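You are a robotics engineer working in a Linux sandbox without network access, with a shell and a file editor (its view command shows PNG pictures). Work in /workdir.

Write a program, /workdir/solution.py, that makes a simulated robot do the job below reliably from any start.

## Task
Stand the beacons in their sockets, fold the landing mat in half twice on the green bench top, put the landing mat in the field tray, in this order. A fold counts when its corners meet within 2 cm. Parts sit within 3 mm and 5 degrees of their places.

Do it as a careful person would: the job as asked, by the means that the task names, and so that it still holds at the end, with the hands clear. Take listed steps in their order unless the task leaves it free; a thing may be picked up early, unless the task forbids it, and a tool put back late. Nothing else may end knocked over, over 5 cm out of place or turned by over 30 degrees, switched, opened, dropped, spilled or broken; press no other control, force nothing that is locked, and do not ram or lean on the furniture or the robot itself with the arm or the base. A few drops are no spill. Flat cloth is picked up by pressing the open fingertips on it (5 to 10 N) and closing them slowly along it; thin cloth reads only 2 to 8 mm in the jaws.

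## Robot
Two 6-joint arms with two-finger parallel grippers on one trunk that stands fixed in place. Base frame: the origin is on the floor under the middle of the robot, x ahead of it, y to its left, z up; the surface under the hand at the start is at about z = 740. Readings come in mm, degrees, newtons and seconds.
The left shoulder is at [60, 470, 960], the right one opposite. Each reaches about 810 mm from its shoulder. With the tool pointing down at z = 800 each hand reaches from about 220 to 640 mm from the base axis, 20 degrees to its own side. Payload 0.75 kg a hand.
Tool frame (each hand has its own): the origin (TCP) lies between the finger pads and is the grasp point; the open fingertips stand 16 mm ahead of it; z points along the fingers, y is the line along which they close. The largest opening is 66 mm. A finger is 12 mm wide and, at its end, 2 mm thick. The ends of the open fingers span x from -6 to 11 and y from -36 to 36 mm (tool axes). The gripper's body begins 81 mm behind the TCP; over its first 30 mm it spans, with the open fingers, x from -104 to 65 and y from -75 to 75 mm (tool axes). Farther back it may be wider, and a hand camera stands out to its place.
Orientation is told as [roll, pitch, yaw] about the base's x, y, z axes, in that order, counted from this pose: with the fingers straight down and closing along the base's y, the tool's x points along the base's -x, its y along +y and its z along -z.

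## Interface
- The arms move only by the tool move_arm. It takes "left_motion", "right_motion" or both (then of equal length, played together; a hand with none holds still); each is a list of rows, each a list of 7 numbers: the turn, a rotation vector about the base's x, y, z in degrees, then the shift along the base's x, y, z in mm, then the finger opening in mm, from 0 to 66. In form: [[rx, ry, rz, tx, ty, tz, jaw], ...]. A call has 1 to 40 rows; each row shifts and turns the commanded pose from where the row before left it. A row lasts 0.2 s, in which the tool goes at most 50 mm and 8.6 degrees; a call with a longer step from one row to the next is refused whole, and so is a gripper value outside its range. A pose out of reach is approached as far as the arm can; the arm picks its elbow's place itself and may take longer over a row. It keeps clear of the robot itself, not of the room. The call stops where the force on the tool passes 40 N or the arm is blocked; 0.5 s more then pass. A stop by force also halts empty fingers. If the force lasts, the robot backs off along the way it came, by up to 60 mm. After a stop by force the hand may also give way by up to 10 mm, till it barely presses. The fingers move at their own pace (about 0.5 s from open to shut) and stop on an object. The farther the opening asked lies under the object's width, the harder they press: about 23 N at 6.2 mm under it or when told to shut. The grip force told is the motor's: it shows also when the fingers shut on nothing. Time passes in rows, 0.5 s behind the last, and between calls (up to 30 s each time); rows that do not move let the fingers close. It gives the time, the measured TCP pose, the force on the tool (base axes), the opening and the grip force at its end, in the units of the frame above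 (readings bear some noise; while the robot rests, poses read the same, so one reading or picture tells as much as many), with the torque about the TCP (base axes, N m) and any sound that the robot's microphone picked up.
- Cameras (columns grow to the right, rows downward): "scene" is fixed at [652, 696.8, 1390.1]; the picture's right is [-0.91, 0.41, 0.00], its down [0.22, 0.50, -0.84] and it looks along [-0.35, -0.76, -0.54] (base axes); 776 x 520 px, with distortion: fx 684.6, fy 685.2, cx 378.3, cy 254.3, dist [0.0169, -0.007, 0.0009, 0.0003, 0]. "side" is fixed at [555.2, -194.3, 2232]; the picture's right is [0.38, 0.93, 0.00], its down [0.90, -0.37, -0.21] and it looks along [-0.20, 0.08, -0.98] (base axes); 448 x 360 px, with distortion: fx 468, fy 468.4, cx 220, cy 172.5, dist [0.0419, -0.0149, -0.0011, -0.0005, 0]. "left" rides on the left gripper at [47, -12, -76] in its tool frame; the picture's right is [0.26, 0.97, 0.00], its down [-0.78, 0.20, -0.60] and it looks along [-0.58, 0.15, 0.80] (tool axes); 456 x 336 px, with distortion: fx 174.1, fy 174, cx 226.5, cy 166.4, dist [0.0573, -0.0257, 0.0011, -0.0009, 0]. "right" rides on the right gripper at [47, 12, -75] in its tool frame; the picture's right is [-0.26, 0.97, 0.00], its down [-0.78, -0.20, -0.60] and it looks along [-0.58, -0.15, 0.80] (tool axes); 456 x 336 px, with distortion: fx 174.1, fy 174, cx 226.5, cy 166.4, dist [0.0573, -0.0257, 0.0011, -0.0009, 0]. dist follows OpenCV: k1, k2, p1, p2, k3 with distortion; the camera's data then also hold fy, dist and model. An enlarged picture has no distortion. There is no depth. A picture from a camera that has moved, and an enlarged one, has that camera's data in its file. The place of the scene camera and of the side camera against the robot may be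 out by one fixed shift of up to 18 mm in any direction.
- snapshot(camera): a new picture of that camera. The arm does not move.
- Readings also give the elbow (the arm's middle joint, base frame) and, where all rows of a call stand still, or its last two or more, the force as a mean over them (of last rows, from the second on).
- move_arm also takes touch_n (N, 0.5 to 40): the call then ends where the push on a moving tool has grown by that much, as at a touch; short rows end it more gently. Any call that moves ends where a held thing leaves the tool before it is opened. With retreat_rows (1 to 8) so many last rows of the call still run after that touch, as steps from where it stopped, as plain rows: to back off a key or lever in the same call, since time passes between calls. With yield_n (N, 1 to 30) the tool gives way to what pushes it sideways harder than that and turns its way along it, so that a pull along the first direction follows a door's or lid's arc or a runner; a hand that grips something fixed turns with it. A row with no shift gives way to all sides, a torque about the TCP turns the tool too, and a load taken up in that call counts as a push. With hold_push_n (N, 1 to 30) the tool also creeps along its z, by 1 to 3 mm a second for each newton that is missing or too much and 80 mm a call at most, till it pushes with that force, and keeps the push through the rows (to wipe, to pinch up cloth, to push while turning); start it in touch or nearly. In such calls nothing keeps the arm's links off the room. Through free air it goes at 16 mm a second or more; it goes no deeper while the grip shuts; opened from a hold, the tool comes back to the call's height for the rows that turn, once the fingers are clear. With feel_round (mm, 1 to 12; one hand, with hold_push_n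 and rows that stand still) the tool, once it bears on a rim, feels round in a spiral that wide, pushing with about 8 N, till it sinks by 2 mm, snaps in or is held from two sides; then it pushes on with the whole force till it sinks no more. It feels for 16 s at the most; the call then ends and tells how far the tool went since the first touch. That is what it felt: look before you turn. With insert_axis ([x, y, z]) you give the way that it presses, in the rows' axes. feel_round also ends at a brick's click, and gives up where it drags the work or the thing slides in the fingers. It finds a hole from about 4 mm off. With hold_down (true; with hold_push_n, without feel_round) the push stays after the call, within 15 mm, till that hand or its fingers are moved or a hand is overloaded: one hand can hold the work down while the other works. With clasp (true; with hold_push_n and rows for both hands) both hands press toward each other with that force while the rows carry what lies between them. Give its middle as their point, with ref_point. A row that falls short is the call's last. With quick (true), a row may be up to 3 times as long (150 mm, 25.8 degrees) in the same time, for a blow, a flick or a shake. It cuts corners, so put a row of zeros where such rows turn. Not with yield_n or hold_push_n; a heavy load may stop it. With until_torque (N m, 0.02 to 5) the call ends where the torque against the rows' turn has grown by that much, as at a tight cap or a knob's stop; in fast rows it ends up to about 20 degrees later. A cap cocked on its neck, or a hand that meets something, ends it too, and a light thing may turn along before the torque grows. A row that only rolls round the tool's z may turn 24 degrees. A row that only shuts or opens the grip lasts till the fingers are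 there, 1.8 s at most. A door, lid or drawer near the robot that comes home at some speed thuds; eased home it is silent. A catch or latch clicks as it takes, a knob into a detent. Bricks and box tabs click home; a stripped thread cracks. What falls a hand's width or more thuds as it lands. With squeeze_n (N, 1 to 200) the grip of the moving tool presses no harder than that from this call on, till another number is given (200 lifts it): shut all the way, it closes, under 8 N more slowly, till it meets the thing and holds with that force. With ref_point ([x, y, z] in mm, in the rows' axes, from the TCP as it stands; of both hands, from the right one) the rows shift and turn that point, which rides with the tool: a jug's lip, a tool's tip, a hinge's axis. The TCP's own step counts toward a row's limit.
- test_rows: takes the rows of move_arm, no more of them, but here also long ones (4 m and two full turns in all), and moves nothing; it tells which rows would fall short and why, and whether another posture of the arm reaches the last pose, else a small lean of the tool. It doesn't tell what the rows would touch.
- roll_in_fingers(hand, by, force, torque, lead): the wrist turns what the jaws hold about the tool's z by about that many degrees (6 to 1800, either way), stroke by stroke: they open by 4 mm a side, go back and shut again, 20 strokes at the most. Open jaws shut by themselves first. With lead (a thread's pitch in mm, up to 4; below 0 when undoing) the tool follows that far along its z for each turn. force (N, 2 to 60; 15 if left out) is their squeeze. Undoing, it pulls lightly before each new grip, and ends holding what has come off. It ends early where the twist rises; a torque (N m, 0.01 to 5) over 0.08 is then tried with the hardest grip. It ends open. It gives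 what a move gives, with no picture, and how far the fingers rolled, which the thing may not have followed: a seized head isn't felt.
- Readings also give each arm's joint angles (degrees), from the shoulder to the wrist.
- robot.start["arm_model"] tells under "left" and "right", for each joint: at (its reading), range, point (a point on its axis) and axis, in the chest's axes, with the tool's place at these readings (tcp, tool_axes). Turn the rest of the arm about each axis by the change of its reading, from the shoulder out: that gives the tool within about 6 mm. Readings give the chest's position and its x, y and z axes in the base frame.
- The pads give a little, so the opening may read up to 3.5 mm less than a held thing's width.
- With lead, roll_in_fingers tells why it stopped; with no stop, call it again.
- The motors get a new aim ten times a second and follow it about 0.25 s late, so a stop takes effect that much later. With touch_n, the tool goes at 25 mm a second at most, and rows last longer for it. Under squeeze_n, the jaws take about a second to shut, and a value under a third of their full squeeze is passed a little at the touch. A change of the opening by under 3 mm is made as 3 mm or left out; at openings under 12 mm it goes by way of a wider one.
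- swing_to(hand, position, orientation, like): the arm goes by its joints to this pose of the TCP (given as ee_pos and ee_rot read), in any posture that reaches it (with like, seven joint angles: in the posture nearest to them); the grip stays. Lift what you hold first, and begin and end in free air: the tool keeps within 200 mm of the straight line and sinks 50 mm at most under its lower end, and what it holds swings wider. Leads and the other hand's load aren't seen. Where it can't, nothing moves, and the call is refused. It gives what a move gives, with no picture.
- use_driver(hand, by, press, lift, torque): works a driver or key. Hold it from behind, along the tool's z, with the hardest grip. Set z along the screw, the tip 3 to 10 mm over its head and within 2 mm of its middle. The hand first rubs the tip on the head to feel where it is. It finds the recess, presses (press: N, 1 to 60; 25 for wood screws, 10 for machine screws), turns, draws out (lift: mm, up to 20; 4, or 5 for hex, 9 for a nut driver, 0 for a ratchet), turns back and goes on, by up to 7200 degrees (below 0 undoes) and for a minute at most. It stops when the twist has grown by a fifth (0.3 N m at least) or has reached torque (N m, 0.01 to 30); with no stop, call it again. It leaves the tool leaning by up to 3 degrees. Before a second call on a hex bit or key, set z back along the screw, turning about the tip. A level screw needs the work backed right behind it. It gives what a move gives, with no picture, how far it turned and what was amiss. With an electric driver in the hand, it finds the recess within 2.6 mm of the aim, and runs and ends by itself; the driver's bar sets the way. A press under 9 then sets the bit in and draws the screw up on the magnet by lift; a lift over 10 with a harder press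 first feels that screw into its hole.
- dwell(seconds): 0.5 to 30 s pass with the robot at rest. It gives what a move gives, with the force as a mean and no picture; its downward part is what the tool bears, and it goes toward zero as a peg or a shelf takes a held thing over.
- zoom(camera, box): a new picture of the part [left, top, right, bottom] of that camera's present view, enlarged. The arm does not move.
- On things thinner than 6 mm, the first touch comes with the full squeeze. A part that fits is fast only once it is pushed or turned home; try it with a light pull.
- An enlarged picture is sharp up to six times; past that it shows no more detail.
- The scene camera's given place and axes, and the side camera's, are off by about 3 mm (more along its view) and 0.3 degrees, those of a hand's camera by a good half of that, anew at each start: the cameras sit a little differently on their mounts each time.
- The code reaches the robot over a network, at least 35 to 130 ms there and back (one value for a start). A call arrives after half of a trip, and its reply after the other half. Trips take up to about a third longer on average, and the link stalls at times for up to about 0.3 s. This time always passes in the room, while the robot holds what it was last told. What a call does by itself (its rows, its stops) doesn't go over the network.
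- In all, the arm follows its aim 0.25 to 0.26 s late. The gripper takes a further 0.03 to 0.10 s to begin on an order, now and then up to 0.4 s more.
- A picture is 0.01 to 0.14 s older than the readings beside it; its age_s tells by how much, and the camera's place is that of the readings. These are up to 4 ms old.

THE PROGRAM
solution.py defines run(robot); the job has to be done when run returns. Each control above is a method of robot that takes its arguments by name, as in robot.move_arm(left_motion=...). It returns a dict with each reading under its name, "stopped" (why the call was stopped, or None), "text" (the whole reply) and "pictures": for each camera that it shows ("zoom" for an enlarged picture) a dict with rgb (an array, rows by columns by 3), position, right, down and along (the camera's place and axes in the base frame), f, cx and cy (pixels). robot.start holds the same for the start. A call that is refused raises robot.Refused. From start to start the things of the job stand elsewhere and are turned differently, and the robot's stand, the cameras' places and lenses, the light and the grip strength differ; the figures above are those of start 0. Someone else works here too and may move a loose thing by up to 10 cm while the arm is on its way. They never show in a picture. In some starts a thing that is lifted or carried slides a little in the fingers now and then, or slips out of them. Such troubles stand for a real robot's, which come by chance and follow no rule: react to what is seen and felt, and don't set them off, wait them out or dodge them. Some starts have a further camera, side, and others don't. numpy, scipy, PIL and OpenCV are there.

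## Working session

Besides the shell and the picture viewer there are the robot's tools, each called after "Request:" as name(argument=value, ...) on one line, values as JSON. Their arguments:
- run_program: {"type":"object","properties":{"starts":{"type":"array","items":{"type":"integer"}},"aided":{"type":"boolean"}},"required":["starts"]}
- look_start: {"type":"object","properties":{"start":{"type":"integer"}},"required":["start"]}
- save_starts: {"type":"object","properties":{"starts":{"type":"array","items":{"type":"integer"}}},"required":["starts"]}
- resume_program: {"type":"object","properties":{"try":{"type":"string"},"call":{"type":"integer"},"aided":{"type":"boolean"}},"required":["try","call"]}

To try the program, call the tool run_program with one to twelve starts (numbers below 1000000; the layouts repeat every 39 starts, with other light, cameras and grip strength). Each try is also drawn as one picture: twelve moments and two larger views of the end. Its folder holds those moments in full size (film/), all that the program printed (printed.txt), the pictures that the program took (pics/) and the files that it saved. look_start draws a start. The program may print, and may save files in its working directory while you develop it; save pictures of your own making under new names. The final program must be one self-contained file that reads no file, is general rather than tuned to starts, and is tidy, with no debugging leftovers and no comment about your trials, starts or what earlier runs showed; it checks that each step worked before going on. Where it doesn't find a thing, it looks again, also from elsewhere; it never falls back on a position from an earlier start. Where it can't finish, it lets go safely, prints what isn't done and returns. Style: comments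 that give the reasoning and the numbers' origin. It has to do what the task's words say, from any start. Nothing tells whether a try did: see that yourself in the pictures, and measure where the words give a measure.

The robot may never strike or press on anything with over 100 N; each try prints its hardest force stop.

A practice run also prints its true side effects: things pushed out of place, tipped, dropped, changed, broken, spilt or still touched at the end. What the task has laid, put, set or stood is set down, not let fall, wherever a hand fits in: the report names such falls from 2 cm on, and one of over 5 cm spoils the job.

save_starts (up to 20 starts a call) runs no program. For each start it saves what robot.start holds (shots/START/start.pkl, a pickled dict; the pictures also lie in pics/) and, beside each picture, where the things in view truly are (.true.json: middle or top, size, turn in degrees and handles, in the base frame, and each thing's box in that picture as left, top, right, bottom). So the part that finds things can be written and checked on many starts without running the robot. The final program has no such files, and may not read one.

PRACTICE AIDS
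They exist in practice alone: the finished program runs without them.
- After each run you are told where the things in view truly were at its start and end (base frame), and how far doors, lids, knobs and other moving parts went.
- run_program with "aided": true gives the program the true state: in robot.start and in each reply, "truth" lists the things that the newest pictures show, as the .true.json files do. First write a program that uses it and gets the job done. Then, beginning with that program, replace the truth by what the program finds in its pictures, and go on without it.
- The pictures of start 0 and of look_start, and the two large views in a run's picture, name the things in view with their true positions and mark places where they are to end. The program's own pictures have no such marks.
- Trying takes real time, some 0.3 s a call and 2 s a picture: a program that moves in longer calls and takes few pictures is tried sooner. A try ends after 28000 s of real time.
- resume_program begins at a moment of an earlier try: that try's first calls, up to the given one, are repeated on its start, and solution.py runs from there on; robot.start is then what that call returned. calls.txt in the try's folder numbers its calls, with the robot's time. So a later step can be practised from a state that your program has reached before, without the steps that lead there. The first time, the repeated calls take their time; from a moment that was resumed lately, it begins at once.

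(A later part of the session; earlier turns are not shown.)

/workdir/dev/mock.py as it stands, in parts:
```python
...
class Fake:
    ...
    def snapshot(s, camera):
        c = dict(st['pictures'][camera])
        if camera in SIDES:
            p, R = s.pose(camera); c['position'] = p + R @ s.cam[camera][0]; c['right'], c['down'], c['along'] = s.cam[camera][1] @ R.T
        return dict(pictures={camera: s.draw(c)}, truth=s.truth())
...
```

```bash
cd /workdir && cat src/25_mat.py src/40_beacons.py
```

```text
# ---------------------------------------------------------------- the mat in a plan

MAT = 360.0      # the mat's side and the width of its dark hem, measured in enlarged pictures
HEM = 8.0


class Corner(NamedTuple):
    """A corner of the mat's outline: its tip and the directions of its two edges. Seen from the
    tip, `port` is the edge on the left."""
    tip: np.ndarray
    port: np.ndarray
    starboard: np.ndarray

    @property
    def inward(self):
        return unit(self.port + self.starboard)


class Mat:
    """The mat's outline in a plan: the largest orange patch with its print and its hem."""

    def __init__(self, plan):
        self.plan = plan
        self.outline = None
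        count, labels, stats, _ = cv2.connectedComponentsWithStats(
            morph(morph(plan.masks[ORANGE], cv2.MORPH_OPEN, 1), cv2.MORPH_CLOSE, 12).astype(np.uint8))
        if count < 2 or stats[1:, cv2.CC_STAT_AREA].max() < 2000:
            return
        cloth = labels == 1 + stats[1:, cv2.CC_STAT_AREA].argmax()
        # At a square corner the hem reaches 1.4 times its width beyond the orange.
        hem = morph(cloth, cv2.MORPH_DILATE, int(1.5 * HEM) + 2) & ~plan.masks[GREEN] & ~plan.masks[AMBER] & plan.known
        rim = max(cv2.findContours(morph(cloth | hem, cv2.MORPH_OPEN, 1).astype(np.uint8), cv2.RETR_EXTERNAL,
                                   cv2.CHAIN_APPROX_NONE)[0], key=cv2.contourArea)
        if cv2.contourArea(rim, True) < 0:
            rim = rim[::-1]
        self.mask = cv2.fillPoly(np.zeros(cloth.shape, np.uint8), [rim], 1) > 0
        self.outline = rim[:, 0] + plan.low     # counterclockwise
        self.area = float(self.mask.sum())
        self.middle = np.argwhere(self.mask).mean(0)[::-1] + plan.low
        self.whole = not (morph(self.mask, cv2.MORPH_DILATE, 4) & ~plan.known).any()

    def corners(self):
        """The four corners of the largest quadrilateral in the outline, counterclockwise."""
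        hull = np.sort(cv2.convexHull(self.outline.astype(np.float32), returnPoints=False)[:, 0])
        points = self.outline[hull]
        best, picked = -1.0, None
        for i in range(len(points)):
            for j in range(i + 2, len(points)):
                height = (points - points[i]) @ left_of(points[j] - points[i])
                if np.ptp(height) > best:
                    best, picked = np.ptp(height), (i, j, height.argmin(), height.argmax())
        return [self.corner_at(hull[k]) for k in sorted(picked)]

    def corner_at(self, index):
        n = len(self.outline)
        tip = self.outline[index]
        edges = []
        for sense in (-1, 1):
            run = self.outline[(index + sense * np.arange(1, 70)) % n]
            run = run[(norm(run - tip) > 6) & (norm(run - tip) < 50)]
            edges.append(unit(run.mean(0) - tip) if len(run) else unit(self.middle - tip))
        return Corner(tip.astype(float), *edges)


# ---------------------------------------------------------------- step 1: the beacons

BEACON_JAWS = 58.0     # 11 mm to spare each side, yet clear of a neighbour 70 mm away
LOW_CARRY = TRAY_RIM + 14                   # a carried foot clears the tray and the mat's ridge ...
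HIGH_CARRY = BENCH + BEACON_HEIGHT + 22     # ... or also the standing beacons
RIGHTING_LEAN = -32.0  # a fallen beacon is taken at this lean and stands a quarter turn later: at
                       # both ends the hand's body clears the bench by 15 mm or more
DOWN = [0.0, 0.0, -1.0]


def distance_to_leg(point, a, b):
    share = np.clip((point - a) @ (b - a) / max((b - a) @ (b - a), 1e-9), 0, 1)
    return norm(point - a - share * (b - a))


class Beacons:
    """Takes the beacons to their sockets with the right hand, which alone reaches the tray."""

    def __init__(self, rig, room):
        self.rig, self.room = rig, room
        self.grip = np.zeros(3)     # the held beacon's foot in tool axes
        self.lean = 0.0             # the hand's lean with that beacon upright
        self.others = []

    def free_sockets(self):
        return [socket for socket in self.room.tray.sockets
                if all(norm((foot - socket)[:2]) > 8 for foot in self.room.beacons)]

    def loose(self):
        return [foot for foot in self.room.beacons
                if all(norm((foot - socket)[:2]) > 8 for socket in self.room.tray.sockets)]

    def run(self):
        rig, room = self.rig, self.room
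        for _ in range(14):
            room.look_at_beacons()
            if not self.free_sockets():
                return
            if not self.loose():
                raise Trouble("a beacon was not found")
            try:
                fallen = self.take(min(self.loose(), key=lambda p: norm(p[:2] - room.tray.origin)))
                if fallen:
                    self.pick_up(*fallen)
                elif self.lean > 20 or not self.seat():
                    self.set_aside()
            except Trouble as trouble:
                print("Trying again:", trouble)
                say("TROUBLE", trouble)  #DEV
            self.let_go()
            rig.park(["right"])
            room.look_at_tray()
        raise Trouble("the beacons would not go into their sockets")

    def grasp_for(self, foot):
        """The most upright grasp within reach whose fingers keep clear of the other things."""
        def cost(heading, lean):
            pose = Pose(foot + GRIP_HEIGHT * UP, tool_axes(heading, lean))
            fingers = foot[:2] + np.outer([-42, -32, 32, 42], left_of(way(heading)))
            gap = min([norm(fingers - other[:2]).min() - BEACON_RADIUS for other in self.others] + [30.0])
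            return (2 * abs(lean) + 0.1 * abs(heading) + 3 * (30 - gap) + 50 * self.room.tray.covers(fingers, 4).any()
                    + 50 * max(0, 20 - reach_to_spare("right", pose)) + 50 * max(0, 12 - stand_clearance(pose)))
        return min(itertools.product(range(-60, 91, 15), range(-30, 46, 5)), key=lambda c: cost(*c))

    def take(self, foot):
        """Come down in stages and look at each: the beacon may be moved while the hand is on its
        way. If it turns out to have fallen over, tell how it lies instead of taking it."""
        rig, room = self.rig, self.room
        self.others = [other for other in room.beacons if other is not foot]
        heights, stage = (130.0, 50.0, 0.0), 0
        for _ in range(12):
            if stage == 0:
                heading, self.lean = self.grasp_for(foot)
                say('TAKE', rnd(foot), heading, self.lean)  #DEV
            goal = Pose(foot + (GRIP_HEIGHT + heights[stage]) * UP, tool_axes(heading, self.lean))
            if rig.go({"right": goal}, step=(48.0, 25.0, 12.0)[stage], jaws={"right": BEACON_JAWS}):
                raise Trouble("the hand met something on its way to a beacon")
            if stage:
                rig.settle({"right": goal}, within=(3.0, 2.0)[stage - 1], degrees=1.0, tries=2)
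            view, _ = rig.hand_view("right", room.marks)
            fallen = stage == 0 and find_lying(view, foot, room.tray)
            if fallen:
                return fallen
            before = foot
            fits = (fit_dome(view, guess, 3.0) for guess in [before] + find_domes(view))
            foot = next((fit for fit in fits if fit is not None and norm(fit - before) < 130
                         and all(norm(fit - other) > 25 for other in self.others)), None)
            if foot is None:
                raise Trouble("the beacon is no longer where it stood")
            off = rig.pose("right").R.T @ (foot + GRIP_HEIGHT * UP - rig.pose("right").p)
            if norm(foot - before) > (25, 10, 10)[stage]:
                rig.go({"right": rig.pose("right").shifted(max(heights[1] - heights[stage], 0) * UP)})
                stage = 0
            elif stage < 2:
                stage += 1
            elif (np.abs(off) < [3, 4, 3]).all():
                break
        else:
            raise Trouble("the hand did not come to rest round the beacon")
        self.shut_on(foot)
        return None

    def shut_on(self, foot):
        self.rig.play({"right": [(np.zeros(3), np.zeros(3), jaw) for jaw in (48, 42, 37, 25)]})
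        pose = self.rig.pose("right")
        self.grip = pose.R.T @ (foot - pose.p)
        self.check_hold()

    def pick_up(self, point, axis):
        """Stand a fallen beacon on the bench. If it lies awkwardly for that, only lay it down
        again where the next attempt will find it handy."""
        rig, room = self.rig, self.room
        spot = room.free_spot(room.tray.middle + [0, 200])
        off = wrap(heading_of(axis) - heading_of(point - SHOULDER["right"]))
        pose = Pose(point, tool_axes(heading_of(axis), RIGHTING_LEAN))
        handy = abs(off) < 115 and reach_to_spare("right", pose) > 15 and stand_clearance(pose) > 10
        say('FALLEN', rnd(point), rnd(axis, 2), handy)  #DEV
        lean = RIGHTING_LEAN if handy else 0.0
        reverse = 180 * (not handy and abs(off) > 90)      # keeps the wrist off its end stop
        for height, step in ((70, 40.0), (35, 15.0), (3, 10.0)):
            goal = Pose(point + height * UP, reaching("right", point, tool_axes(heading_of(axis) + reverse, lean)).R)
            if rig.go({"right": goal}, step=step, jaws={"right": BEACON_JAWS - 6}):
                break
            if height == 70:    # it may have rolled on
                point, axis = find_lying(rig.hand_view("right", room.marks)[0], point, room.tray) or (point, axis)
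            else:
                rig.settle({"right": goal}, within=3.0, degrees=2.0, tries=2)
        self.shut_on(point - GRIP_HEIGHT * at_height(axis, 0))
        rig.lift(["right"], 85)
        if handy:
            self.lean = 90 + RIGHTING_LEAN
            rig.go({"right": self.holding_at(at_height(spot, HIGH_CARRY))}, step=30.0)
            rig.go({"right": self.holding_at(spot + 14 * UP)}, step=12.0)
        else:
            R = tool_axes(heading_of(spot - SHOULDER["right"]) + 80 - reverse)
            rig.follow({"right": [Pose(at_height(spot, z), R) for z in (HIGH_CARRY + 25, BENCH + 34)]}, step=20.0)
        self.check_hold()
        self.press_down(14)

    def check_hold(self):
        if abs(self.rig.opening("right") - 2 * DOME_RADIUS) > 5:
            raise Trouble("the beacon is not in the fingers")

    def held_foot(self):
        pose = self.rig.pose("right")
        return pose.p + pose.R @ self.grip

    def holding_at(self, foot):
        """The pose that has the held beacon upright with its foot there."""
        R = tool_axes(heading_of(self.room.tray.ahead), self.lean)
        return Pose(foot - R @ self.grip, R)

    def carry(self, *places):
        """Lift and carry over the places, as low as what stands on the way allows."""
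        stops = [self.held_foot()[:2]] + [place[:2] for place in places]
        crowded = any(distance_to_leg(other[:2], a, b) < 65 for other in self.others for a, b in zip(stops, stops[1:]))
        z = HIGH_CARRY if crowded else LOW_CARRY
        for _ in range(3):      # the soft joints lag behind a lift
            if self.held_foot()[2] < z - 6:
                self.rig.go({"right": self.rig.pose("right").shifted((z - self.held_foot()[2]) * UP)}, step=20.0)
        self.check_hold()
        self.rig.follow({"right": [self.holding_at(at_height(place, z)) for place in places]}, step=30.0)
        self.check_hold()

    def look_at_load(self):
        """Find the held beacon anew (it may slide in the fingers); also tell whether the sockets
        are where they were."""
        self.check_hold()
        marks = self.room.marks
        view, fit = self.rig.hand_view("right", marks, self.held_foot() + BEACON)
        foot = fit_dome(view, self.held_foot(), 3.0)
        if foot is not None:
            pose = self.rig.pose("right")
            self.grip = pose.R.T @ (foot - pose.p)
        say('  grip', rnd(self.grip, 1))  #DEV
        return fit is not None and fit.met[marks[:, 6] == YELLOW].sum() >= 15

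    def seat(self):
        """Stand the held beacon in the farthest free socket; tells whether it went in."""
        rig, room = self.rig, self.room
        for _ in range(3):
            socket = self.free_sockets()[0]
            say('SEAT', rnd(socket, 1))  #DEV
            self.carry(socket[:2] + 75 * room.tray.ahead, socket)
            if self.look_at_load():
                break
            rig.park(["right"])
            room.look_at_tray()
            room.look_at_beacons()
        else:
            return False
        aim = socket[:2]
        for attempt in range(4):
            rig.settle({"right": self.holding_at(at_height(aim, LOW_CARRY + 4))}, within=3.0, degrees=1.0, tries=2)
            self.sink_to(aim)
            if self.held_foot()[2] > SOCKET_TOP - 2:      # on the rim
                self.look_at_load()
                aim = aim - 0.5 * np.clip((self.held_foot() - socket)[:2], -3, 3)
                say('  RIM', rnd(self.held_foot() - socket, 1))  #DEV
                if attempt < 2:
                    continue
                self.press_down(12, feel_round=3)
            for _ in range(2):
                if self.held_foot()[2] > TRAY_FLOOR + 2:
                    self.press_down(10)
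            self.look_at_load()
            say('  SEATED?', rnd(self.held_foot() - socket, 1))  #DEV
            if self.held_foot()[2] < TRAY_FLOOR + 5:
                return True
        return False

    def sink_to(self, aim):
        """The bore leaves 1 mm all round, but whenever the wrist reverses, its friction tilts the
        hand by a degree, 4 mm at the foot. So the hand only ever sinks, and steers as it does."""
        for height in (17, 12, 8, 5, 2.5, -4, -9):
            if height in (12, 5, 2.5):
                self.look_at_load()
            foot = self.held_foot()
            drop = np.clip(foot[2] - SOCKET_TOP - height, 1.5, 12 if height > 0 else 6.5)
            sideways = np.clip(aim - foot[:2], -0.8 * drop, 0.8 * drop) * (height > -9)
            self.rig.play({"right": [(np.zeros(3), at_height(sideways, -drop), self.rig.jaw["right"])]})
            say('   foot', rnd(self.held_foot() - at_height(aim, SOCKET_TOP), 1))  #DEV

    def press_down(self, rows, **options):
        self.rig.hold_still(["right"], rows, hold_push_n=7, insert_axis=DOWN, **options)

    def set_aside(self):
        """Stand the held beacon on the bench near the tray, to take it again with a fresh, upright grip."""
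        spot = self.room.free_spot(self.room.tray.middle + [0, 200])
        self.carry(spot)
        self.rig.go({"right": self.holding_at(spot + 10 * UP)}, step=12.0)
        self.press_down(14)

    def let_go(self):
        rig = self.rig
        rig.play({"right": [(np.zeros(3), np.zeros(3), jaw) for jaw in (42, BEACON_JAWS)]})
        rig.go({"right": rig.pose("right").shifted(80 * UP)}, step=25.0)
```

```bash
cd /workdir && cp solution.py /tmp/solution_030.py && cat > solution.py <<'EOF'
import time
def run(robot):
    t0 = time.time()
    for _ in range(4):
        robot.snapshot(camera="left")
    print("wall", round(t0 % 10000, 1), round(time.time() % 10000, 1))
EOF
for s in 1 17 3 6 7 20 11 14 16 19 24 33; do echo "== $s"; grep -E '^(VAR|FOLD1|F2=|SPINE|IN=)' runs/030_start$s/log.txt | sed 's/, /,/g' | cut -c1-200; done
```

```text
== 1
VAR inset 13.0 low 9 jaws2 66.0 second (11,14,40) over 58
== 17
VAR inset 13.0 low 4 jaws2 66.0 second (6,22,54) over 58
FOLD1 err [-1,-1,1] [13,15,11] open 0.44
F2= [[1,-1,2],[8,15,1],[-9,-5,15],[-1,-8,0]] at [419,99] spread 30 flat 26 open 0.19
SPINE [[419,65,2],[434,79,6],[418,58,15],[417,57,0]] tips [[239,617,311],[359,-26,17]] far 15 open 0.15
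IN= [[-25,7,6],[20,14,13],[10,-15,16],[-4,-6,4]] at [477,-422] spread 46 flat 46 open 0.15
== 3
VAR inset 13.0 low 9 jaws2 66.0 second (9,3,0) over 44
FOLD1 err [3,-4,6] [9,12,6] open 0.45
F2= [[8,-13,1],[-8,27,9],[-7,2,15],[8,-15,0]] at [433,93] spread 46 flat 45 open 0.21
SPINE [[445,62,0],[429,103,4],[433,75,16],[443,60,0]] tips [[236,617,314],[398,-43,21]] far 24 open 0.18
IN= [[-21,5,4],[19,11,4],[20,-9,16],[-18,-7,4]] at [467,-422] spread 44 flat 42 open 0.17
== 6
VAR inset 13.0 low 4 jaws2 56.0 second (11,14,40) over 44
FOLD1 err [-2,-9,2] [-5,0,1] open 0.43
F2= [[-26,13,0],[14,-8,4],[28,-15,9],[-15,10,0]] at [401,72] spread 61 flat 60 open 0.2
SPINE [[362,53,0],[409,32,9],[423,27,6],[377,52,0]] tips [[240,618,312],[327,-50,20]] far 52 open 0.16
IN= [[-25,5,5],[8,-1,8],[29,-14,15],[-12,10,4]] at [473,-417] spread 59 flat 58 open 0.17
== 7
VAR inset 13.0 low 9 jaws2 56.0 second (6,22,54) over 58
FOLD1 err [-2,-11,7] [0,16,5] open 0.45
F2= [[2,-2,1],[-10,1,3],[3,1,8],[6,1,0]] at [423,61] spread 16 flat 16 open 0.19
SPINE [[420,42,1],[408,45,2],[423,42,11],[424,44,0]] tips [[239,617,315],[349,-70,19]] far 11 open 0.16
IN= [[4,-2,5],[-9,0,5],[5,-4,15],[-1,7,4]] at [494,-408] spread 18 flat 15 open 0.18
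== 20
VAR inset 13.0 low 4 jaws2 56.0 second (9,3,0) over 58
FOLD1 err [-7,-5,11] [-18,0,6] open 0.46
F2= [[4,-6,1],[-16,6,16],[3,7,11],[9,-6,0]] at [429,85] spread 32 flat 28 open 0.22
SPINE [[429,66,0],[411,79,16],[430,80,10],[435,64,0]] tips [[237,616,310],[368,-47,18]] far 19 open 0.2
IN= [[-8,-4,4],[-10,9,17],[9,5,13],[9,-11,4]] at [492,-452] spread 31 flat 28 open 0.2
== 11
VAR inset 9.0 low 9 jaws2 66.0 second (11,14,40) over 44
FOLD1 err [1,-5,1] [-5,6,13] open 0.47
F2= [[5,-4,1],[-6,10,9],[-7,-3,15],[7,-3,0]] at [420,68] spread 21 flat 18 open 0.2
SPINE [[431,48,0],[423,61,8],[422,50,16],[432,48,0]] tips [[235,614,319],[377,-65,21]] far 18 open 0.18
IN= [[-6,11,4],[2,16,9],[18,-16,18],[-15,-10,4]] at [440,-378] spread 39 flat 36 open 0.16
== 14
VAR inset 9.0 low 4 jaws2 66.0 second (6,22,54) over 44
FOLD1 err [17,-7,0] [15,15,8] open 0.46
F2= [[16,14,0],[-3,12,16],[-16,-36,2],[4,10,0]] at [381,72] spread 59 flat 59 open 0.2
SPINE [[395,77,0],[372,75,15],[366,34,2],[381,70,0]] tips [[237,616,314],[350,-60,19]] far 38 open 0.19
IN= [[-6,25,4],[10,3,18],[-2,-37,9],[-2,9,4]] at [427,-446] spread 62 flat 62 open 0.17
== 16
VAR inset 9.0 low 9 jaws2 66.0 second (9,3,0) over 58
FOLD1 err [-5,-10,4] [20,8,11] open 0.42
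F2= [[21,6,4],[6,50,5],[-39,-74,25],[13,17,0]] at [367,45] spread 133 flat 132 open 0.21
== 19
VAR inset 9.0 low 4 jaws2 56.0 second (11,14,40) over 58
FOLD1 err [-2,-8,3] [12,9,2] open 0.47
F2= [[-8,-14,1],[5,30,4],[4,2,8],[0,-19,0]] at [433,88] spread 50 flat 49 open 0.22
SPINE [[425,60,2],[436,101,4],[434,75,7],[431,55,0]] tips [[238,617,312],[364,-43,19]] far 21 open 0.21
IN= [[-26,-1,6],[-10,44,5],[39,-18,7],[-3,-26,4]] at [460,-393] spread 79 flat 79 open 0.21
== 24
VAR inset 9.0 low 9 jaws2 56.0 second (6,22,54) over 44
FOLD1 err [-2,-4,7] [-17,4,1] open 0.45
F2= [[-8,25,0],[-5,-33,20],[7,-14,5],[6,22,0]] at [405,72] spread 62 flat 59 open 0.18
SPINE [[398,80,0],[403,23,21],[413,40,2],[409,78,0]] tips [[237,617,316],[343,-43,19]] far 38 open 0.16
IN= [[-15,19,5],[8,-22,39],[17,-18,6],[-9,21,4]] at [479,-416] spread 59 flat 50 open 0.16
== 33
VAR inset 9.0 low 4 jaws2 56.0 second (9,3,0) over 44
FOLD1 err [2,-13,4] [22,6,5] open 0.39
F2= [[11,-19,5],[-14,40,0],[-12,-11,6],[16,-10,0]] at [358,105] spread 64 flat 64 open 0.21
SPINE [[369,70,2],[339,129,3],[344,84,6],[372,77,0]] tips [[236,615,311],[294,-23,16]] far 29 open 0.19
IN= [[12,-10,9],[-32,35,10],[10,-11,8],[9,-14,4]] at [448,-393] spread 64 flat 64 open 0.19
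```

Request:
run_program(starts=[1], aided=true)

```text
start 1: the program ran to its end; ended at 0 s after 4 calls; force stops 0; side effects: none; picture: runs/031_start1/film.png
truly, at the start (base frame, mm): landing beacon middle [468.0, -121.0, 769.0], turned 71.0 degrees; landing beacon middle [392.0, -150.0, 769.0], turned -169.0 degrees; landing beacon middle [476.0, -273.0, 769.0], turned -33.0 degrees; landing mat middle [494.0, 86.0, 746.0], its own corners [[301.0, 219.0, 740.0], [343.0, -115.0, 753.0], [621.0, 99.0, 741.0], [659.0, 259.0, 740.0]], 81% lying open; green bench top top [548.0, -120.0, 740.0], turned -90.0 degrees; field tray top [426.0, -445.0, 744.0], turned -90.0 degrees; field tray middle [399.0, -445.0, 754.0], turned -90.0 degrees
truly, at the end (base frame, mm): landing beacon middle [468.0, -121.0, 769.0], turned 71.0 degrees; landing beacon middle [392.0, -150.0, 769.0], turned -169.0 degrees; landing beacon middle [476.0, -273.0, 769.0], turned -33.0 degrees; landing mat middle [494.0, 86.0, 746.0], its own corners [[301.0, 219.0, 740.0], [343.0, -115.0, 753.0], [621.0, 99.0, 741.0], [659.0, 259.0, 740.0]], 81% lying open; green bench top top [548.0, -120.0, 740.0], turned -90.0 degrees; field tray top [426.0, -445.0, 744.0], turned -90.0 degrees; field tray middle [399.0, -445.0, 754.0], turned -90.0 degrees
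wall 3251.0 3254.2
```

Request:
run_program(starts=[3], aided=true)

```text
start 3: the program ran to its end; ended at 0 s after 4 calls; force stops 0; side effects: none; picture: runs/032_start3/film.png
truly, at the start (base frame, mm): landing beacon middle [329.0, -92.0, 770.0], turned -7.0 degrees; landing beacon middle [402.0, -257.0, 769.0], turned 87.0 degrees; landing beacon middle [287.0, -202.0, 769.0], turned 90.0 degrees; landing mat middle [461.0, 110.0, 746.0], its own corners [[249.0, 216.0, 740.0], [343.0, -113.0, 740.0], [581.0, 135.0, 741.0], [598.0, 306.0, 740.0]], 84% lying open; green bench top top [548.0, -120.0, 740.0], turned -90.0 degrees; field tray top [426.0, -445.0, 744.0], turned -90.0 degrees; field tray middle [399.0, -445.0, 754.0], turned -90.0 degrees
truly, at the end (base frame, mm): landing beacon middle [329.0, -92.0, 770.0], turned -7.0 degrees; landing beacon middle [402.0, -257.0, 769.0], turned 87.0 degrees; landing beacon middle [287.0, -202.0, 769.0], turned 90.0 degrees; landing mat middle [461.0, 110.0, 746.0], its own corners [[249.0, 216.0, 740.0], [343.0, -113.0, 740.0], [581.0, 135.0, 741.0], [598.0, 306.0, 740.0]], 84% lying open; green bench top top [548.0, -120.0, 740.0], turned -90.0 degrees; field tray top [426.0, -445.0, 744.0], turned -90.0 degrees; field tray middle [399.0, -445.0, 754.0], turned -90.0 degrees
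wall 3305.4 3308.6
```

```bash
cd /workdir && cp /tmp/solution_030.py solution.py; cat dev/dec.py; python3 dev/dec.py 030 023 024 027 028 029 2>&1 | cut -c1-210
```

```text
import sys, glob, re, ast, pickle, numpy as np
rows=[]
for run in sys.argv[1:]:
    for d in sorted(glob.glob('runs/%s_start*'%run)):
        b=glob.glob(d+'/k*_BEFORE.pkl'); f=glob.glob(d+'/k*_F1.pkl')
        if not b or not f: continue
        B=pickle.load(open(b[0],'rb')); F=pickle.load(open(f[0],'rb'))
        L=open(d+'/log.txt').read(); var=re.search(r'VAR (.*)',L).group(1)
        aim=ast.literal_eval(re.search(r'  aim (\[\[.*?\]\])',L).group(1))
        for k,(s,top,low) in enumerate((('left',0,3),('right',1,2))):
            tip=B['tips'][s]-[0,0,740]
            r=dict(run=d[5:],s=s,var=var,inj=B['own'][top]-tip,flop=F['own'][top]-B['own'][top],move=F['own'][low]-B['own'][low],aim=np.r_[aim[k],0]-B['own'][low],tipaim=tip-np.r_[aim[k],0],e=F['own'][top]-F['own'][low])
            rows.append(r)
for s in ('left','right'):
    for r in rows:
        if r['s']==s: print(r['run'].ljust(12),s[0],('fore' if 'fore' in r['var'] else 'back'),*['%s %s'%(k,str(np.round(r[k]).astype(int).tolist()).replace(' ','').ljust(13)) for k in ('inj','flop','move','aim','tipaim','e')])
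030_start11  l back inj [1,2,4]       flop [6,7,-12]     move [-3,5,0]      aim [-1,4,0]      tipaim [-8,-13,9]    e [1,-5,1]     
030_start14  l back inj [-2,5,2]      flop [36,1,-7]     move [-1,1,0]      aim [-2,0,0]      tipaim [-17,-12,5]   e [17,-7,0]    
030_start16  l back inj [0,2,5]       flop [7,3,-9]      move [0,1,-1]      aim [-2,-3,-1]    tipaim [-10,-11,8]   e [-5,-10,4]   
030_start17  l back inj [3,12,6]      flop [15,5,-9]     move [-1,2,-1]     aim [-2,0,-1]     tipaim [-18,-16,4]   e [-1,-1,1]    
030_start19  l back inj [1,4,1]       flop [14,-3,3]     move [1,0,5]       aim [-1,2,0]      tipaim [-15,-12,4]   e [-2,-8,3]    
030_start20  l back inj [1,7,7]       flop [7,6,1]       move [1,2,0]       aim [1,0,0]       tipaim [-15,-16,3]   e [-7,-5,11]   
030_start24  l back inj [1,6,2]       flop [8,5,-3]      move [-1,2,0]      aim [-1,-2,0]     tipaim [-11,-11,8]   e [-2,-4,7]    
030_start3   l back inj [0,10,6]      flop [9,3,-8]      move [-3,2,0]      aim [2,2,0]       tipaim [-11,-17,8]   e [3,-4,6]     
030_start33  l back inj [1,4,0]       flop [16,0,0]      move [1,0,0]       aim [3,-5,0]      tipaim [-17,-13,4]   e [2,-13,4]    
030_start6   l back inj [1,6,10]      flop [7,13,-11]    move [-3,3,-4]     aim [2,-9,-4]     tipaim [-15,-16,3]   e [-2,-9,2]    
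030_start7   l back inj [2,12,8]      flop [9,5,-11]     move [1,-1,0]      aim [-1,-12,0]    tipaim [-11,-17,10]  e [-2,-11,7]   
024_start1   l fore inj [4,7,9]       flop [23,3,-12]    move [0,0,0]       aim [-5,-1,0]     tipaim [0,-15,8]     e [22,-6,5]    
024_start11  l fore inj [0,11,4]      flop [-3,4,-12]    move [-4,-2,0]     aim [2,4,0]       tipaim [1,-17,9]     e [3,4,1]      
024_start14  l back inj [-1,10,10]    flop [-8,3,-16]    move [-22,0,4]     aim [-4,0,0]      tipaim [9,-16,6]     e [18,-3,-4]   
024_start16  l fore inj [0,8,8]       flop [14,6,-18]    move [-1,0,-1]     aim [-5,-4,-2]    tipaim [0,-17,10]    e [10,-6,-1]   
024_start17  l back inj [1,9,10]      flop [-25,3,-10]   move [-21,3,0]     aim [-3,4,0]      tipaim [10,-16,9]    e [4,-2,9]     
024_start19  l back inj [1,8,13]      flop [-11,1,-21]   move [-14,-2,0]    aim [-4,9,0]      tipaim [11,-19,10]   e [11,1,2]     
024_start20  l back inj [1,9,2]       flop [-22,0,0]     move [-22,0,0]     aim [-2,4,0]      tipaim [9,-17,9]     e [8,-4,11]    
024_start24  l fore inj [1,11,6]      flop [7,4,-4]      move [-2,0,0]      aim [0,5,0]       tipaim [0,-17,8]     e [9,3,10]     
024_start3   l fore inj [1,13,8]      flop [14,-2,-18]   move [-1,0,0]      aim [-1,0,0]      tipaim [1,-18,10]    e [16,-7,0]    
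024_start33  l back inj [-1,9,2]      flop [-18,4,-1]    move [-7,-3,0]     aim [6,4,0]       tipaim [9,-11,6]     e [4,8,7]      
024_start6   l back inj [1,9,1]       flop [-19,1,-10]   move [-12,0,-1]    aim [-5,-6,-1]    tipaim [12,-16,11]   e [1,-12,2]    
024_start7   l fore inj [-1,12,4]     flop [29,4,-11]    move [-1,0,0]      aim [-8,-6,0]     tipaim [-1,-17,10]   e [21,-7,3]    
027_start1   l back inj [4,6,9]       flop [-17,8,-16]   move [-30,-2,0]    aim [-3,2,0]      tipaim [-3,-14,9]    e [11,4,2]     
027_start11  l back inj [0,6,9]       flop [-26,15,-15]  move [-29,10,-1]   aim [3,2,-1]      tipaim [-3,-15,10]   e [3,-2,4]     
027_start14  l back inj [-1,10,6]     flop [-16,6,-2]    move [-26,0,0]     aim [-3,1,0]      tipaim [-3,-15,9]    e [2,2,13]     
027_start16  l back inj [-1,10,8]     flop [-34,7,-15]   move [-33,0,-2]    aim [-2,-3,-2]    tipaim [-2,-17,8]    e [-7,-3,1]    
027_start17  l back inj [2,11,7]      flop [-22,8,-8]    move [-23,4,0]     aim [0,2,0]       tipaim [-4,-16,9]    e [-1,2,8]     
027_start19  l back inj [0,13,5]      flop [-34,8,-3]    move [-31,2,0]     aim [4,2,0]       tipaim [-3,-20,9]    e [-2,0,11]    
027_start20  l back inj [1,9,5]       flop [-28,5,-6]    move [-21,1,0]     aim [3,-1,0]      tipaim [-3,-19,8]    e [-6,-7,7]    
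027_start24  l back inj [2,8,4]       flop [-15,11,-11]  move [-24,5,0]     aim [-1,5,0]      tipaim [-5,-13,7]    e [5,6,0]      
027_start3   l back inj [2,7,11]      flop [-2,6,-15]    move [-16,2,0]     aim [4,0,0]       tipaim [-4,-15,7]    e [16,-4,3]    
027_start33  l back inj [-1,8,10]     flop [-24,12,-3]   move [-25,2,0]     aim [9,-2,0]      tipaim [-3,-18,10]   e [7,-2,17]    
027_start6   l back inj [1,7,5]       flop [-21,13,2]    move [-23,1,-8]    aim [-3,1,-9]     tipaim [-2,-15,9]    e [-2,5,15]    
027_start7   l back inj [1,12,-1]     flop [-33,10,-5]   move [-23,2,-3]    aim [0,-9,-6]     tipaim [-3,-14,10]   e [-12,-3,1]   
028_start1   l back inj [4,6,15]      flop [-22,8,-11]   move [-21,1,0]     aim [-2,-2,0]     tipaim [-4,-15,8]    e [-3,-4,12]   
028_start11  l back inj [1,7,8]       flop [-16,11,-19]  move [-28,4,-1]    aim [4,5,-1]      tipaim [-3,-18,11]   e [14,1,0]     
028_start14  l back inj [1,9,2]       flop [-22,17,3]    move [-22,9,0]     aim [-1,0,0]      tipaim [-6,-15,9]    e [-6,2,14]    
028_start16  l back inj [1,13,2]      flop [-15,7,2]     move [-25,4,-2]    aim [-1,-1,-2]    tipaim [-4,-20,8]    e [5,-4,12]    
028_start17  l back inj [1,8,6]       flop [-22,1,-4]    move [-20,2,0]     aim [-1,2,0]      tipaim [-5,-15,9]    e [-7,-5,11]   
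028_start19  l back inj [2,10,6]      flop [-3,-1,-8]    move [-21,1,0]     aim [0,7,0]       tipaim [-4,-15,9]    e [16,-1,7]    
028_start20  l back inj [2,8,1]       flop [-16,11,-3]   move [-19,5,0]     aim [2,-3,0]      tipaim [-6,-13,7]    e [1,-2,5]     
028_start24  l back inj [1,5,17]      flop [-5,12,-22]   move [-22,5,0]     aim [1,1,0]       tipaim [-5,-15,10]   e [14,-2,5]    
028_start3   l back inj [3,11,0]      flop [-21,8,4]     move [-29,3,-3]    aim [3,-7,-3]     tipaim [-7,-17,6]    e [7,-8,10]    
028_start33  l back inj [-1,6,6]      flop [-14,11,-6]   move [-23,6,-7]    aim [6,0,-7]      tipaim [-6,-14,9]    e [9,-4,9]     
028_start6   l back inj [3,12,6]      flop [-32,7,-5]    move [-26,3,-4]    aim [-3,-3,-7]    tipaim [-7,-18,9]    e [-13,-6,7]   
028_start7   l back inj [2,7,10]      flop [-18,12,-12]  move [-22,-8,0]    aim [-8,-4,0]     tipaim [-4,-14,8]    e [-6,10,6]    
029_start1   l back inj [4,8,11]      flop [-15,15,-6]   move [-21,2,0]     aim [-5,-1,0]     tipaim [2,-21,9]     e [7,0,14]     
029_start11  l fore inj [1,8,3]       flop [11,3,-10]    move [-1,1,0]      aim [0,3,0]       tipaim [-12,-14,9]   e [1,-2,2]     
029_start14  l fore inj [-1,7,4]      flop [13,5,-13]    move [-1,0,0]      aim [6,-5,0]      tipaim [-12,-16,9]   e [7,-9,0]     
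029_start16  l back inj [-1,8,9]      flop [-2,1,-16]    move [-28,-1,0]    aim [-4,2,0]      tipaim [2,-15,9]     e [22,-3,2]    
029_start17  l back inj [2,10,8]      flop [-12,5,-10]   move [-18,3,0]     aim [-2,5,0]      tipaim [-1,-16,8]    e [5,1,6]      
029_start19  l back inj [1,7,3]       flop [-13,-1,0]    move [-17,1,0]     aim [0,6,0]       tipaim [-2,-12,6]    e [3,-2,9]     
029_start20  l back inj [2,9,3]       flop [-19,4,-9]    move [-27,4,0]     aim [1,5,0]       tipaim [0,-15,8]     e [11,-1,2]    
029_start24  l fore inj [1,9,9]       flop [7,8,-17]     move [-1,2,0]      aim [0,4,0]       tipaim [-12,-16,10]  e [-3,3,2]     
029_start3   l fore inj [3,9,3]       flop [4,2,-7]      move [0,1,0]       aim [2,1,0]       tipaim [-12,-12,8]   e [-3,-1,4]    
029_start33  l fore inj [0,9,6]       flop [12,9,-14]    move [-1,2,0]      aim [7,0,0]       tipaim [-11,-16,8]   e [9,0,0]      
029_start6   l fore inj [1,8,5]       flop [9,5,-12]     move [-2,2,0]      aim [-4,-2,0]     tipaim [-12,-14,8]   e [-4,-5,1]    
029_start7   l back inj [0,8,11]      flop [-19,12,-11]  move [-24,2,0]     aim [-7,-6,0]     tipaim [0,-14,8]     e [-1,-2,8]    
030_start11  r back inj [-2,-12,-1]   flop [13,-1,5]     move [0,-1,0]      aim [-5,2,0]      tipaim [-11,16,9]    e [-5,6,13]    
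030_start14  r back inj [1,-3,5]      flop [38,4,0]      move [4,0,-3]      aim [-3,1,-3]     tipaim [-17,13,3]    e [15,15,8]    
030_start16  r back inj [3,-7,18]     flop [32,1,-15]    move [0,0,0]       aim [-4,2,0]      tipaim [-11,12,8]    e [20,8,11]    
030_start17  r back inj [4,-7,3]      flop [36,7,5]      move [3,1,0]       aim [-7,1,0]      tipaim [-18,15,3]    e [13,15,11]   
030_start19  r back inj [0,4,20]      flop [33,-2,-22]   move [2,0,0]       aim [-3,-3,0]     tipaim [-16,10,4]    e [12,9,2]     
030_start20  r back inj [-2,-16,12]   flop [4,-3,-3]     move [0,0,1]       aim [-2,1,-5]     tipaim [-18,18,3]    e [-18,0,6]    
030_start24  r back inj [2,-7,1]      flop [-4,-7,-1]    move [-1,-1,4]     aim [-6,4,-5]     tipaim [-10,13,10]   e [-17,4,1]    
030_start3   r back inj [-3,-3,5]     flop [30,5,-7]     move [5,1,0]       aim [-2,-6,0]     tipaim [-11,17,8]    e [9,12,6]     
030_start33  r back inj [-1,-3,23]    flop [44,-4,-22]   move [0,0,0]       aim [-3,1,0]      tipaim [-18,12,4]    e [22,6,5]     
030_start6   r back inj [2,-20,15]    flop [19,3,-6]     move [0,0,4]       aim [-8,2,-7]     tipaim [-18,16,3]    e [-5,0,1]     
030_start7   r back inj [2,4,18]      flop [15,-8,-22]   move [0,0,0]       aim [-6,3,0]      tipaim [-11,17,9]    e [0,16,5]     
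024_start1   r fore inj [0,-15,-1]    flop [10,2,0]      move [1,0,0]       aim [1,-3,0]      tipaim [0,15,8]      e [10,-1,7]    
024_start11  r fore inj [-2,-16,-2]   flop [32,1,1]      move [24,1,-2]     aim [-3,3,-2]     tipaim [0,16,9]      e [3,4,8]      
024_start14  r back inj [2,-15,2]     flop [-25,5,1]     move [-10,3,0]     aim [-3,5,0]      tipaim [10,14,9]     e [-6,6,12]    
024_start16  r fore inj [2,-16,0]     flop [1,1,-3]      move [0,0,-1]      aim [-3,4,-1]     tipaim [-1,13,10]    e [0,2,7]      
024_start17  r back inj [4,-13,3]     flop [-12,4,-8]    move [-16,4,0]     aim [-13,3,0]     tipaim [8,15,9]      e [3,5,4]      
024_start19  r back inj [2,-16,0]     flop [-26,2,1]     move [-27,0,0]     aim [-5,0,0]      tipaim [9,18,9]      e [7,4,10]     
024_start20  r back inj [-6,-15,14]   flop [-16,5,-9]    move [-18,2,0]     aim [2,1,0]       tipaim [9,20,9]      e [8,9,14]     
024_start24  r fore inj [2,-17,1]     flop [30,0,0]      move [9,0,0]       aim [-7,6,0]      tipaim [3,14,9]      e [19,3,10]    
024_start3   r fore inj [-1,-13,0]    flop [10,3,-1]     move [0,0,0]       aim [-5,-3,0]     tipaim [2,15,10]     e [6,2,9]      
024_start33  r back inj [2,-19,1]     flop [-35,3,-5]    move [-29,0,0]     aim [-7,4,0]      tipaim [9,15,9]      e [-2,4,5]     
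024_start6   r back inj [2,-14,12]    flop [-19,-3,-7]   move [-18,0,0]     aim [-6,0,0]      tipaim [9,18,8]      e [4,1,13]     
024_start7   r fore inj [0,-25,2]     flop [22,4,2]      move [4,0,0]       aim [-4,7,0]      tipaim [0,15,8]      e [14,2,12]    
027_start1   r back inj [0,-9,-2]     flop [-17,0,3]     move [-21,0,0]     aim [-16,-1,0]    tipaim [11,15,9]     e [-2,5,10]    
027_start11  r back inj [-2,-11,12]   flop [-22,-2,-17]  move [-20,4,0]     aim [-9,3,0]      tipaim [14,18,10]    e [1,5,5]      
027_start14  r back inj [1,-17,3]     flop [-25,3,-3]    move [-21,1,0]     aim [-5,7,0]      tipaim [11,13,9]     e [3,5,9]      
027_start16  r back inj [2,-15,2]     flop [-23,3,-4]    move [-21,2,0]     aim [-7,5,0]      tipaim [11,18,8]     e [5,9,6]      
027_start17  r back inj [4,-15,-1]    flop [-18,3,2]     move [-16,3,0]     aim [-17,4,0]     tipaim [13,12,9]     e [-3,1,10]    
027_start19  r back inj [2,-19,0]     flop [-21,2,1]     move [-18,2,0]     aim [-9,0,0]      tipaim [14,18,9]     e [4,-1,10]    
027_start20  r back inj [-4,-11,3]    flop [-19,1,-9]    move [-18,0,-3]    aim [-4,1,-3]     tipaim [12,16,10]    e [4,7,4]      
027_start24  r back inj [3,-17,1]     flop [-15,-1,-1]   move [-23,1,0]     aim [-19,2,0]     tipaim [15,14,10]    e [7,-3,10]    
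027_start3   r back inj [-1,-12,1]    flop [-35,4,-3]    move [-27,2,0]     aim [-16,-2,0]    tipaim [14,13,9]     e [-12,0,7]    
027_start33  r back inj [2,-17,0]     flop [-19,-1,1]    move [-16,0,0]     aim [-6,1,0]      tipaim [12,18,10]    e [5,1,11]     
027_start6   r back inj [3,-20,0]     flop [-24,-3,-3]   move [-16,1,0]     aim [-11,3,0]     tipaim [10,16,8]     e [-6,-5,5]    
027_start7   r back inj [1,-18,3]     flop [-20,1,0]     move [-12,4,3]     aim [-8,5,0]      tipaim [12,17,9]     e [-3,1,9]     
028_start1   r back inj [-1,-18,-1]   flop [-17,2,2]     move [-14,4,0]     aim [-11,0,0]     tipaim [11,17,9]     e [-4,-3,10]   
028_start11  r back inj [-2,-14,-2]   flop [-20,4,2]     move [-19,2,0]     aim [-17,0,0]     tipaim [12,18,10]    e [-8,7,10]    
028_start14  r back inj [-2,-16,2]    flop [-20,4,-6]    move [-6,6,0]      aim [-17,6,0]     tipaim [12,16,9]     e [-20,4,5]    
028_start16  r back inj [2,-6,22]     flop [-12,1,-5]    move [-6,6,0]      aim [-17,7,0]     tipaim [13,18,10]    e [-8,14,27]   
028_start17  r back inj [3,-18,-2]    flop [-22,5,-7]    move [-12,3,0]     aim [-7,3,0]      tipaim [13,13,10]    e [-1,0,1]     
028_start19  r back inj [0,-17,0]     flop [-24,9,-8]    move [-17,3,0]     aim [-8,0,0]      tipaim [13,18,10]    e [-2,7,2]     
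028_start20  r back inj [-5,-15,1]    flop [-32,7,3]     move [-14,3,0]     aim [0,2,0]       tipaim [14,18,10]    e [-9,9,14]    
028_start24  r back inj [1,-15,0]     flop [-8,2,1]      move [-7,3,0]      aim [-10,4,0]     tipaim [13,14,9]     e [3,2,10]     
028_start3   r back inj [-1,-11,1]    flop [-20,3,0]     move [-25,4,0]     aim [-9,-3,0]     tipaim [12,15,8]     e [6,0,9]      
028_start33  r back inj [0,-20,1]     flop [-17,4,2]     move [-12,3,0]     aim [-7,3,0]      tipaim [12,17,9]     e [0,2,12]     
028_start6   r back inj [0,-18,6]     flop [-21,1,-10]   move [-11,4,0]     aim [-9,2,0]      tipaim [13,14,9]     e [-6,-5,5]    
028_start7   r back inj [-1,-20,3]    flop [-21,2,-5]    move [-22,5,0]     aim [-14,9,0]     tipaim [13,17,9]     e [-1,3,7]     
029_start1   r back inj [-1,-9,2]     flop [-21,-1,-3]   move [-13,1,0]     aim [-2,-1,0]     tipaim [13,17,10]    e [2,5,9]      
029_start11  r fore inj [-3,-4,13]    flop [10,-4,-12]   move [-1,0,0]      aim [-3,3,0]      tipaim [-3,18,9]     e [3,14,10]    
029_start14  r fore inj [0,-17,1]     flop [17,0,0]      move [4,0,0]       aim [-15,2,0]     tipaim [-2,16,10]    e [-4,2,11]    
029_start16  r back inj [2,-15,14]    flop [-12,7,-3]    move [-17,4,0]     aim [-11,7,0]     tipaim [11,13,9]     e [7,8,20]     
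029_start17  r back inj [4,-18,-1]    flop [-17,4,2]     move [-15,3,0]     aim [-14,6,0]     tipaim [12,14,8]     e [-1,3,9]     
029_start19  r back inj [2,-13,0]     flop [-18,3,2]     move [-14,2,0]     aim [-12,2,0]     tipaim [11,14,9]     e [-3,4,11]    
029_start20  r back inj [-5,-12,14]   flop [-5,-1,-18]   move [-8,4,0]      aim [-2,2,0]      tipaim [13,17,8]     e [9,2,4]      
029_start24  r fore inj [3,-14,0]     flop [30,3,1]      move [9,-1,0]      aim [-9,4,0]      tipaim [-4,14,9]     e [11,8,10]    
029_start3   r fore inj [-2,-10,1]    flop [1,1,-3]      move [0,0,0]       aim [-19,-4,0]    tipaim [-3,18,9]     e [-23,5,7]    
029_start33  r fore inj [-5,-17,-1]   flop [-1,2,0]      move [0,0,0]       aim [-9,-1,0]     tipaim [-2,20,9]     e [-18,5,8]    
029_start6   r fore inj [2,-10,21]    flop [18,-6,-27]   move [0,0,0]       aim [-16,2,0]     tipaim [-4,18,9]     e [0,4,3]      
029_start7   r back inj [-1,-1,22]    flop [1,-3,-28]    move [-16,5,0]     aim [-11,7,0]     tipaim [12,18,10]    e [17,16,4]    
```

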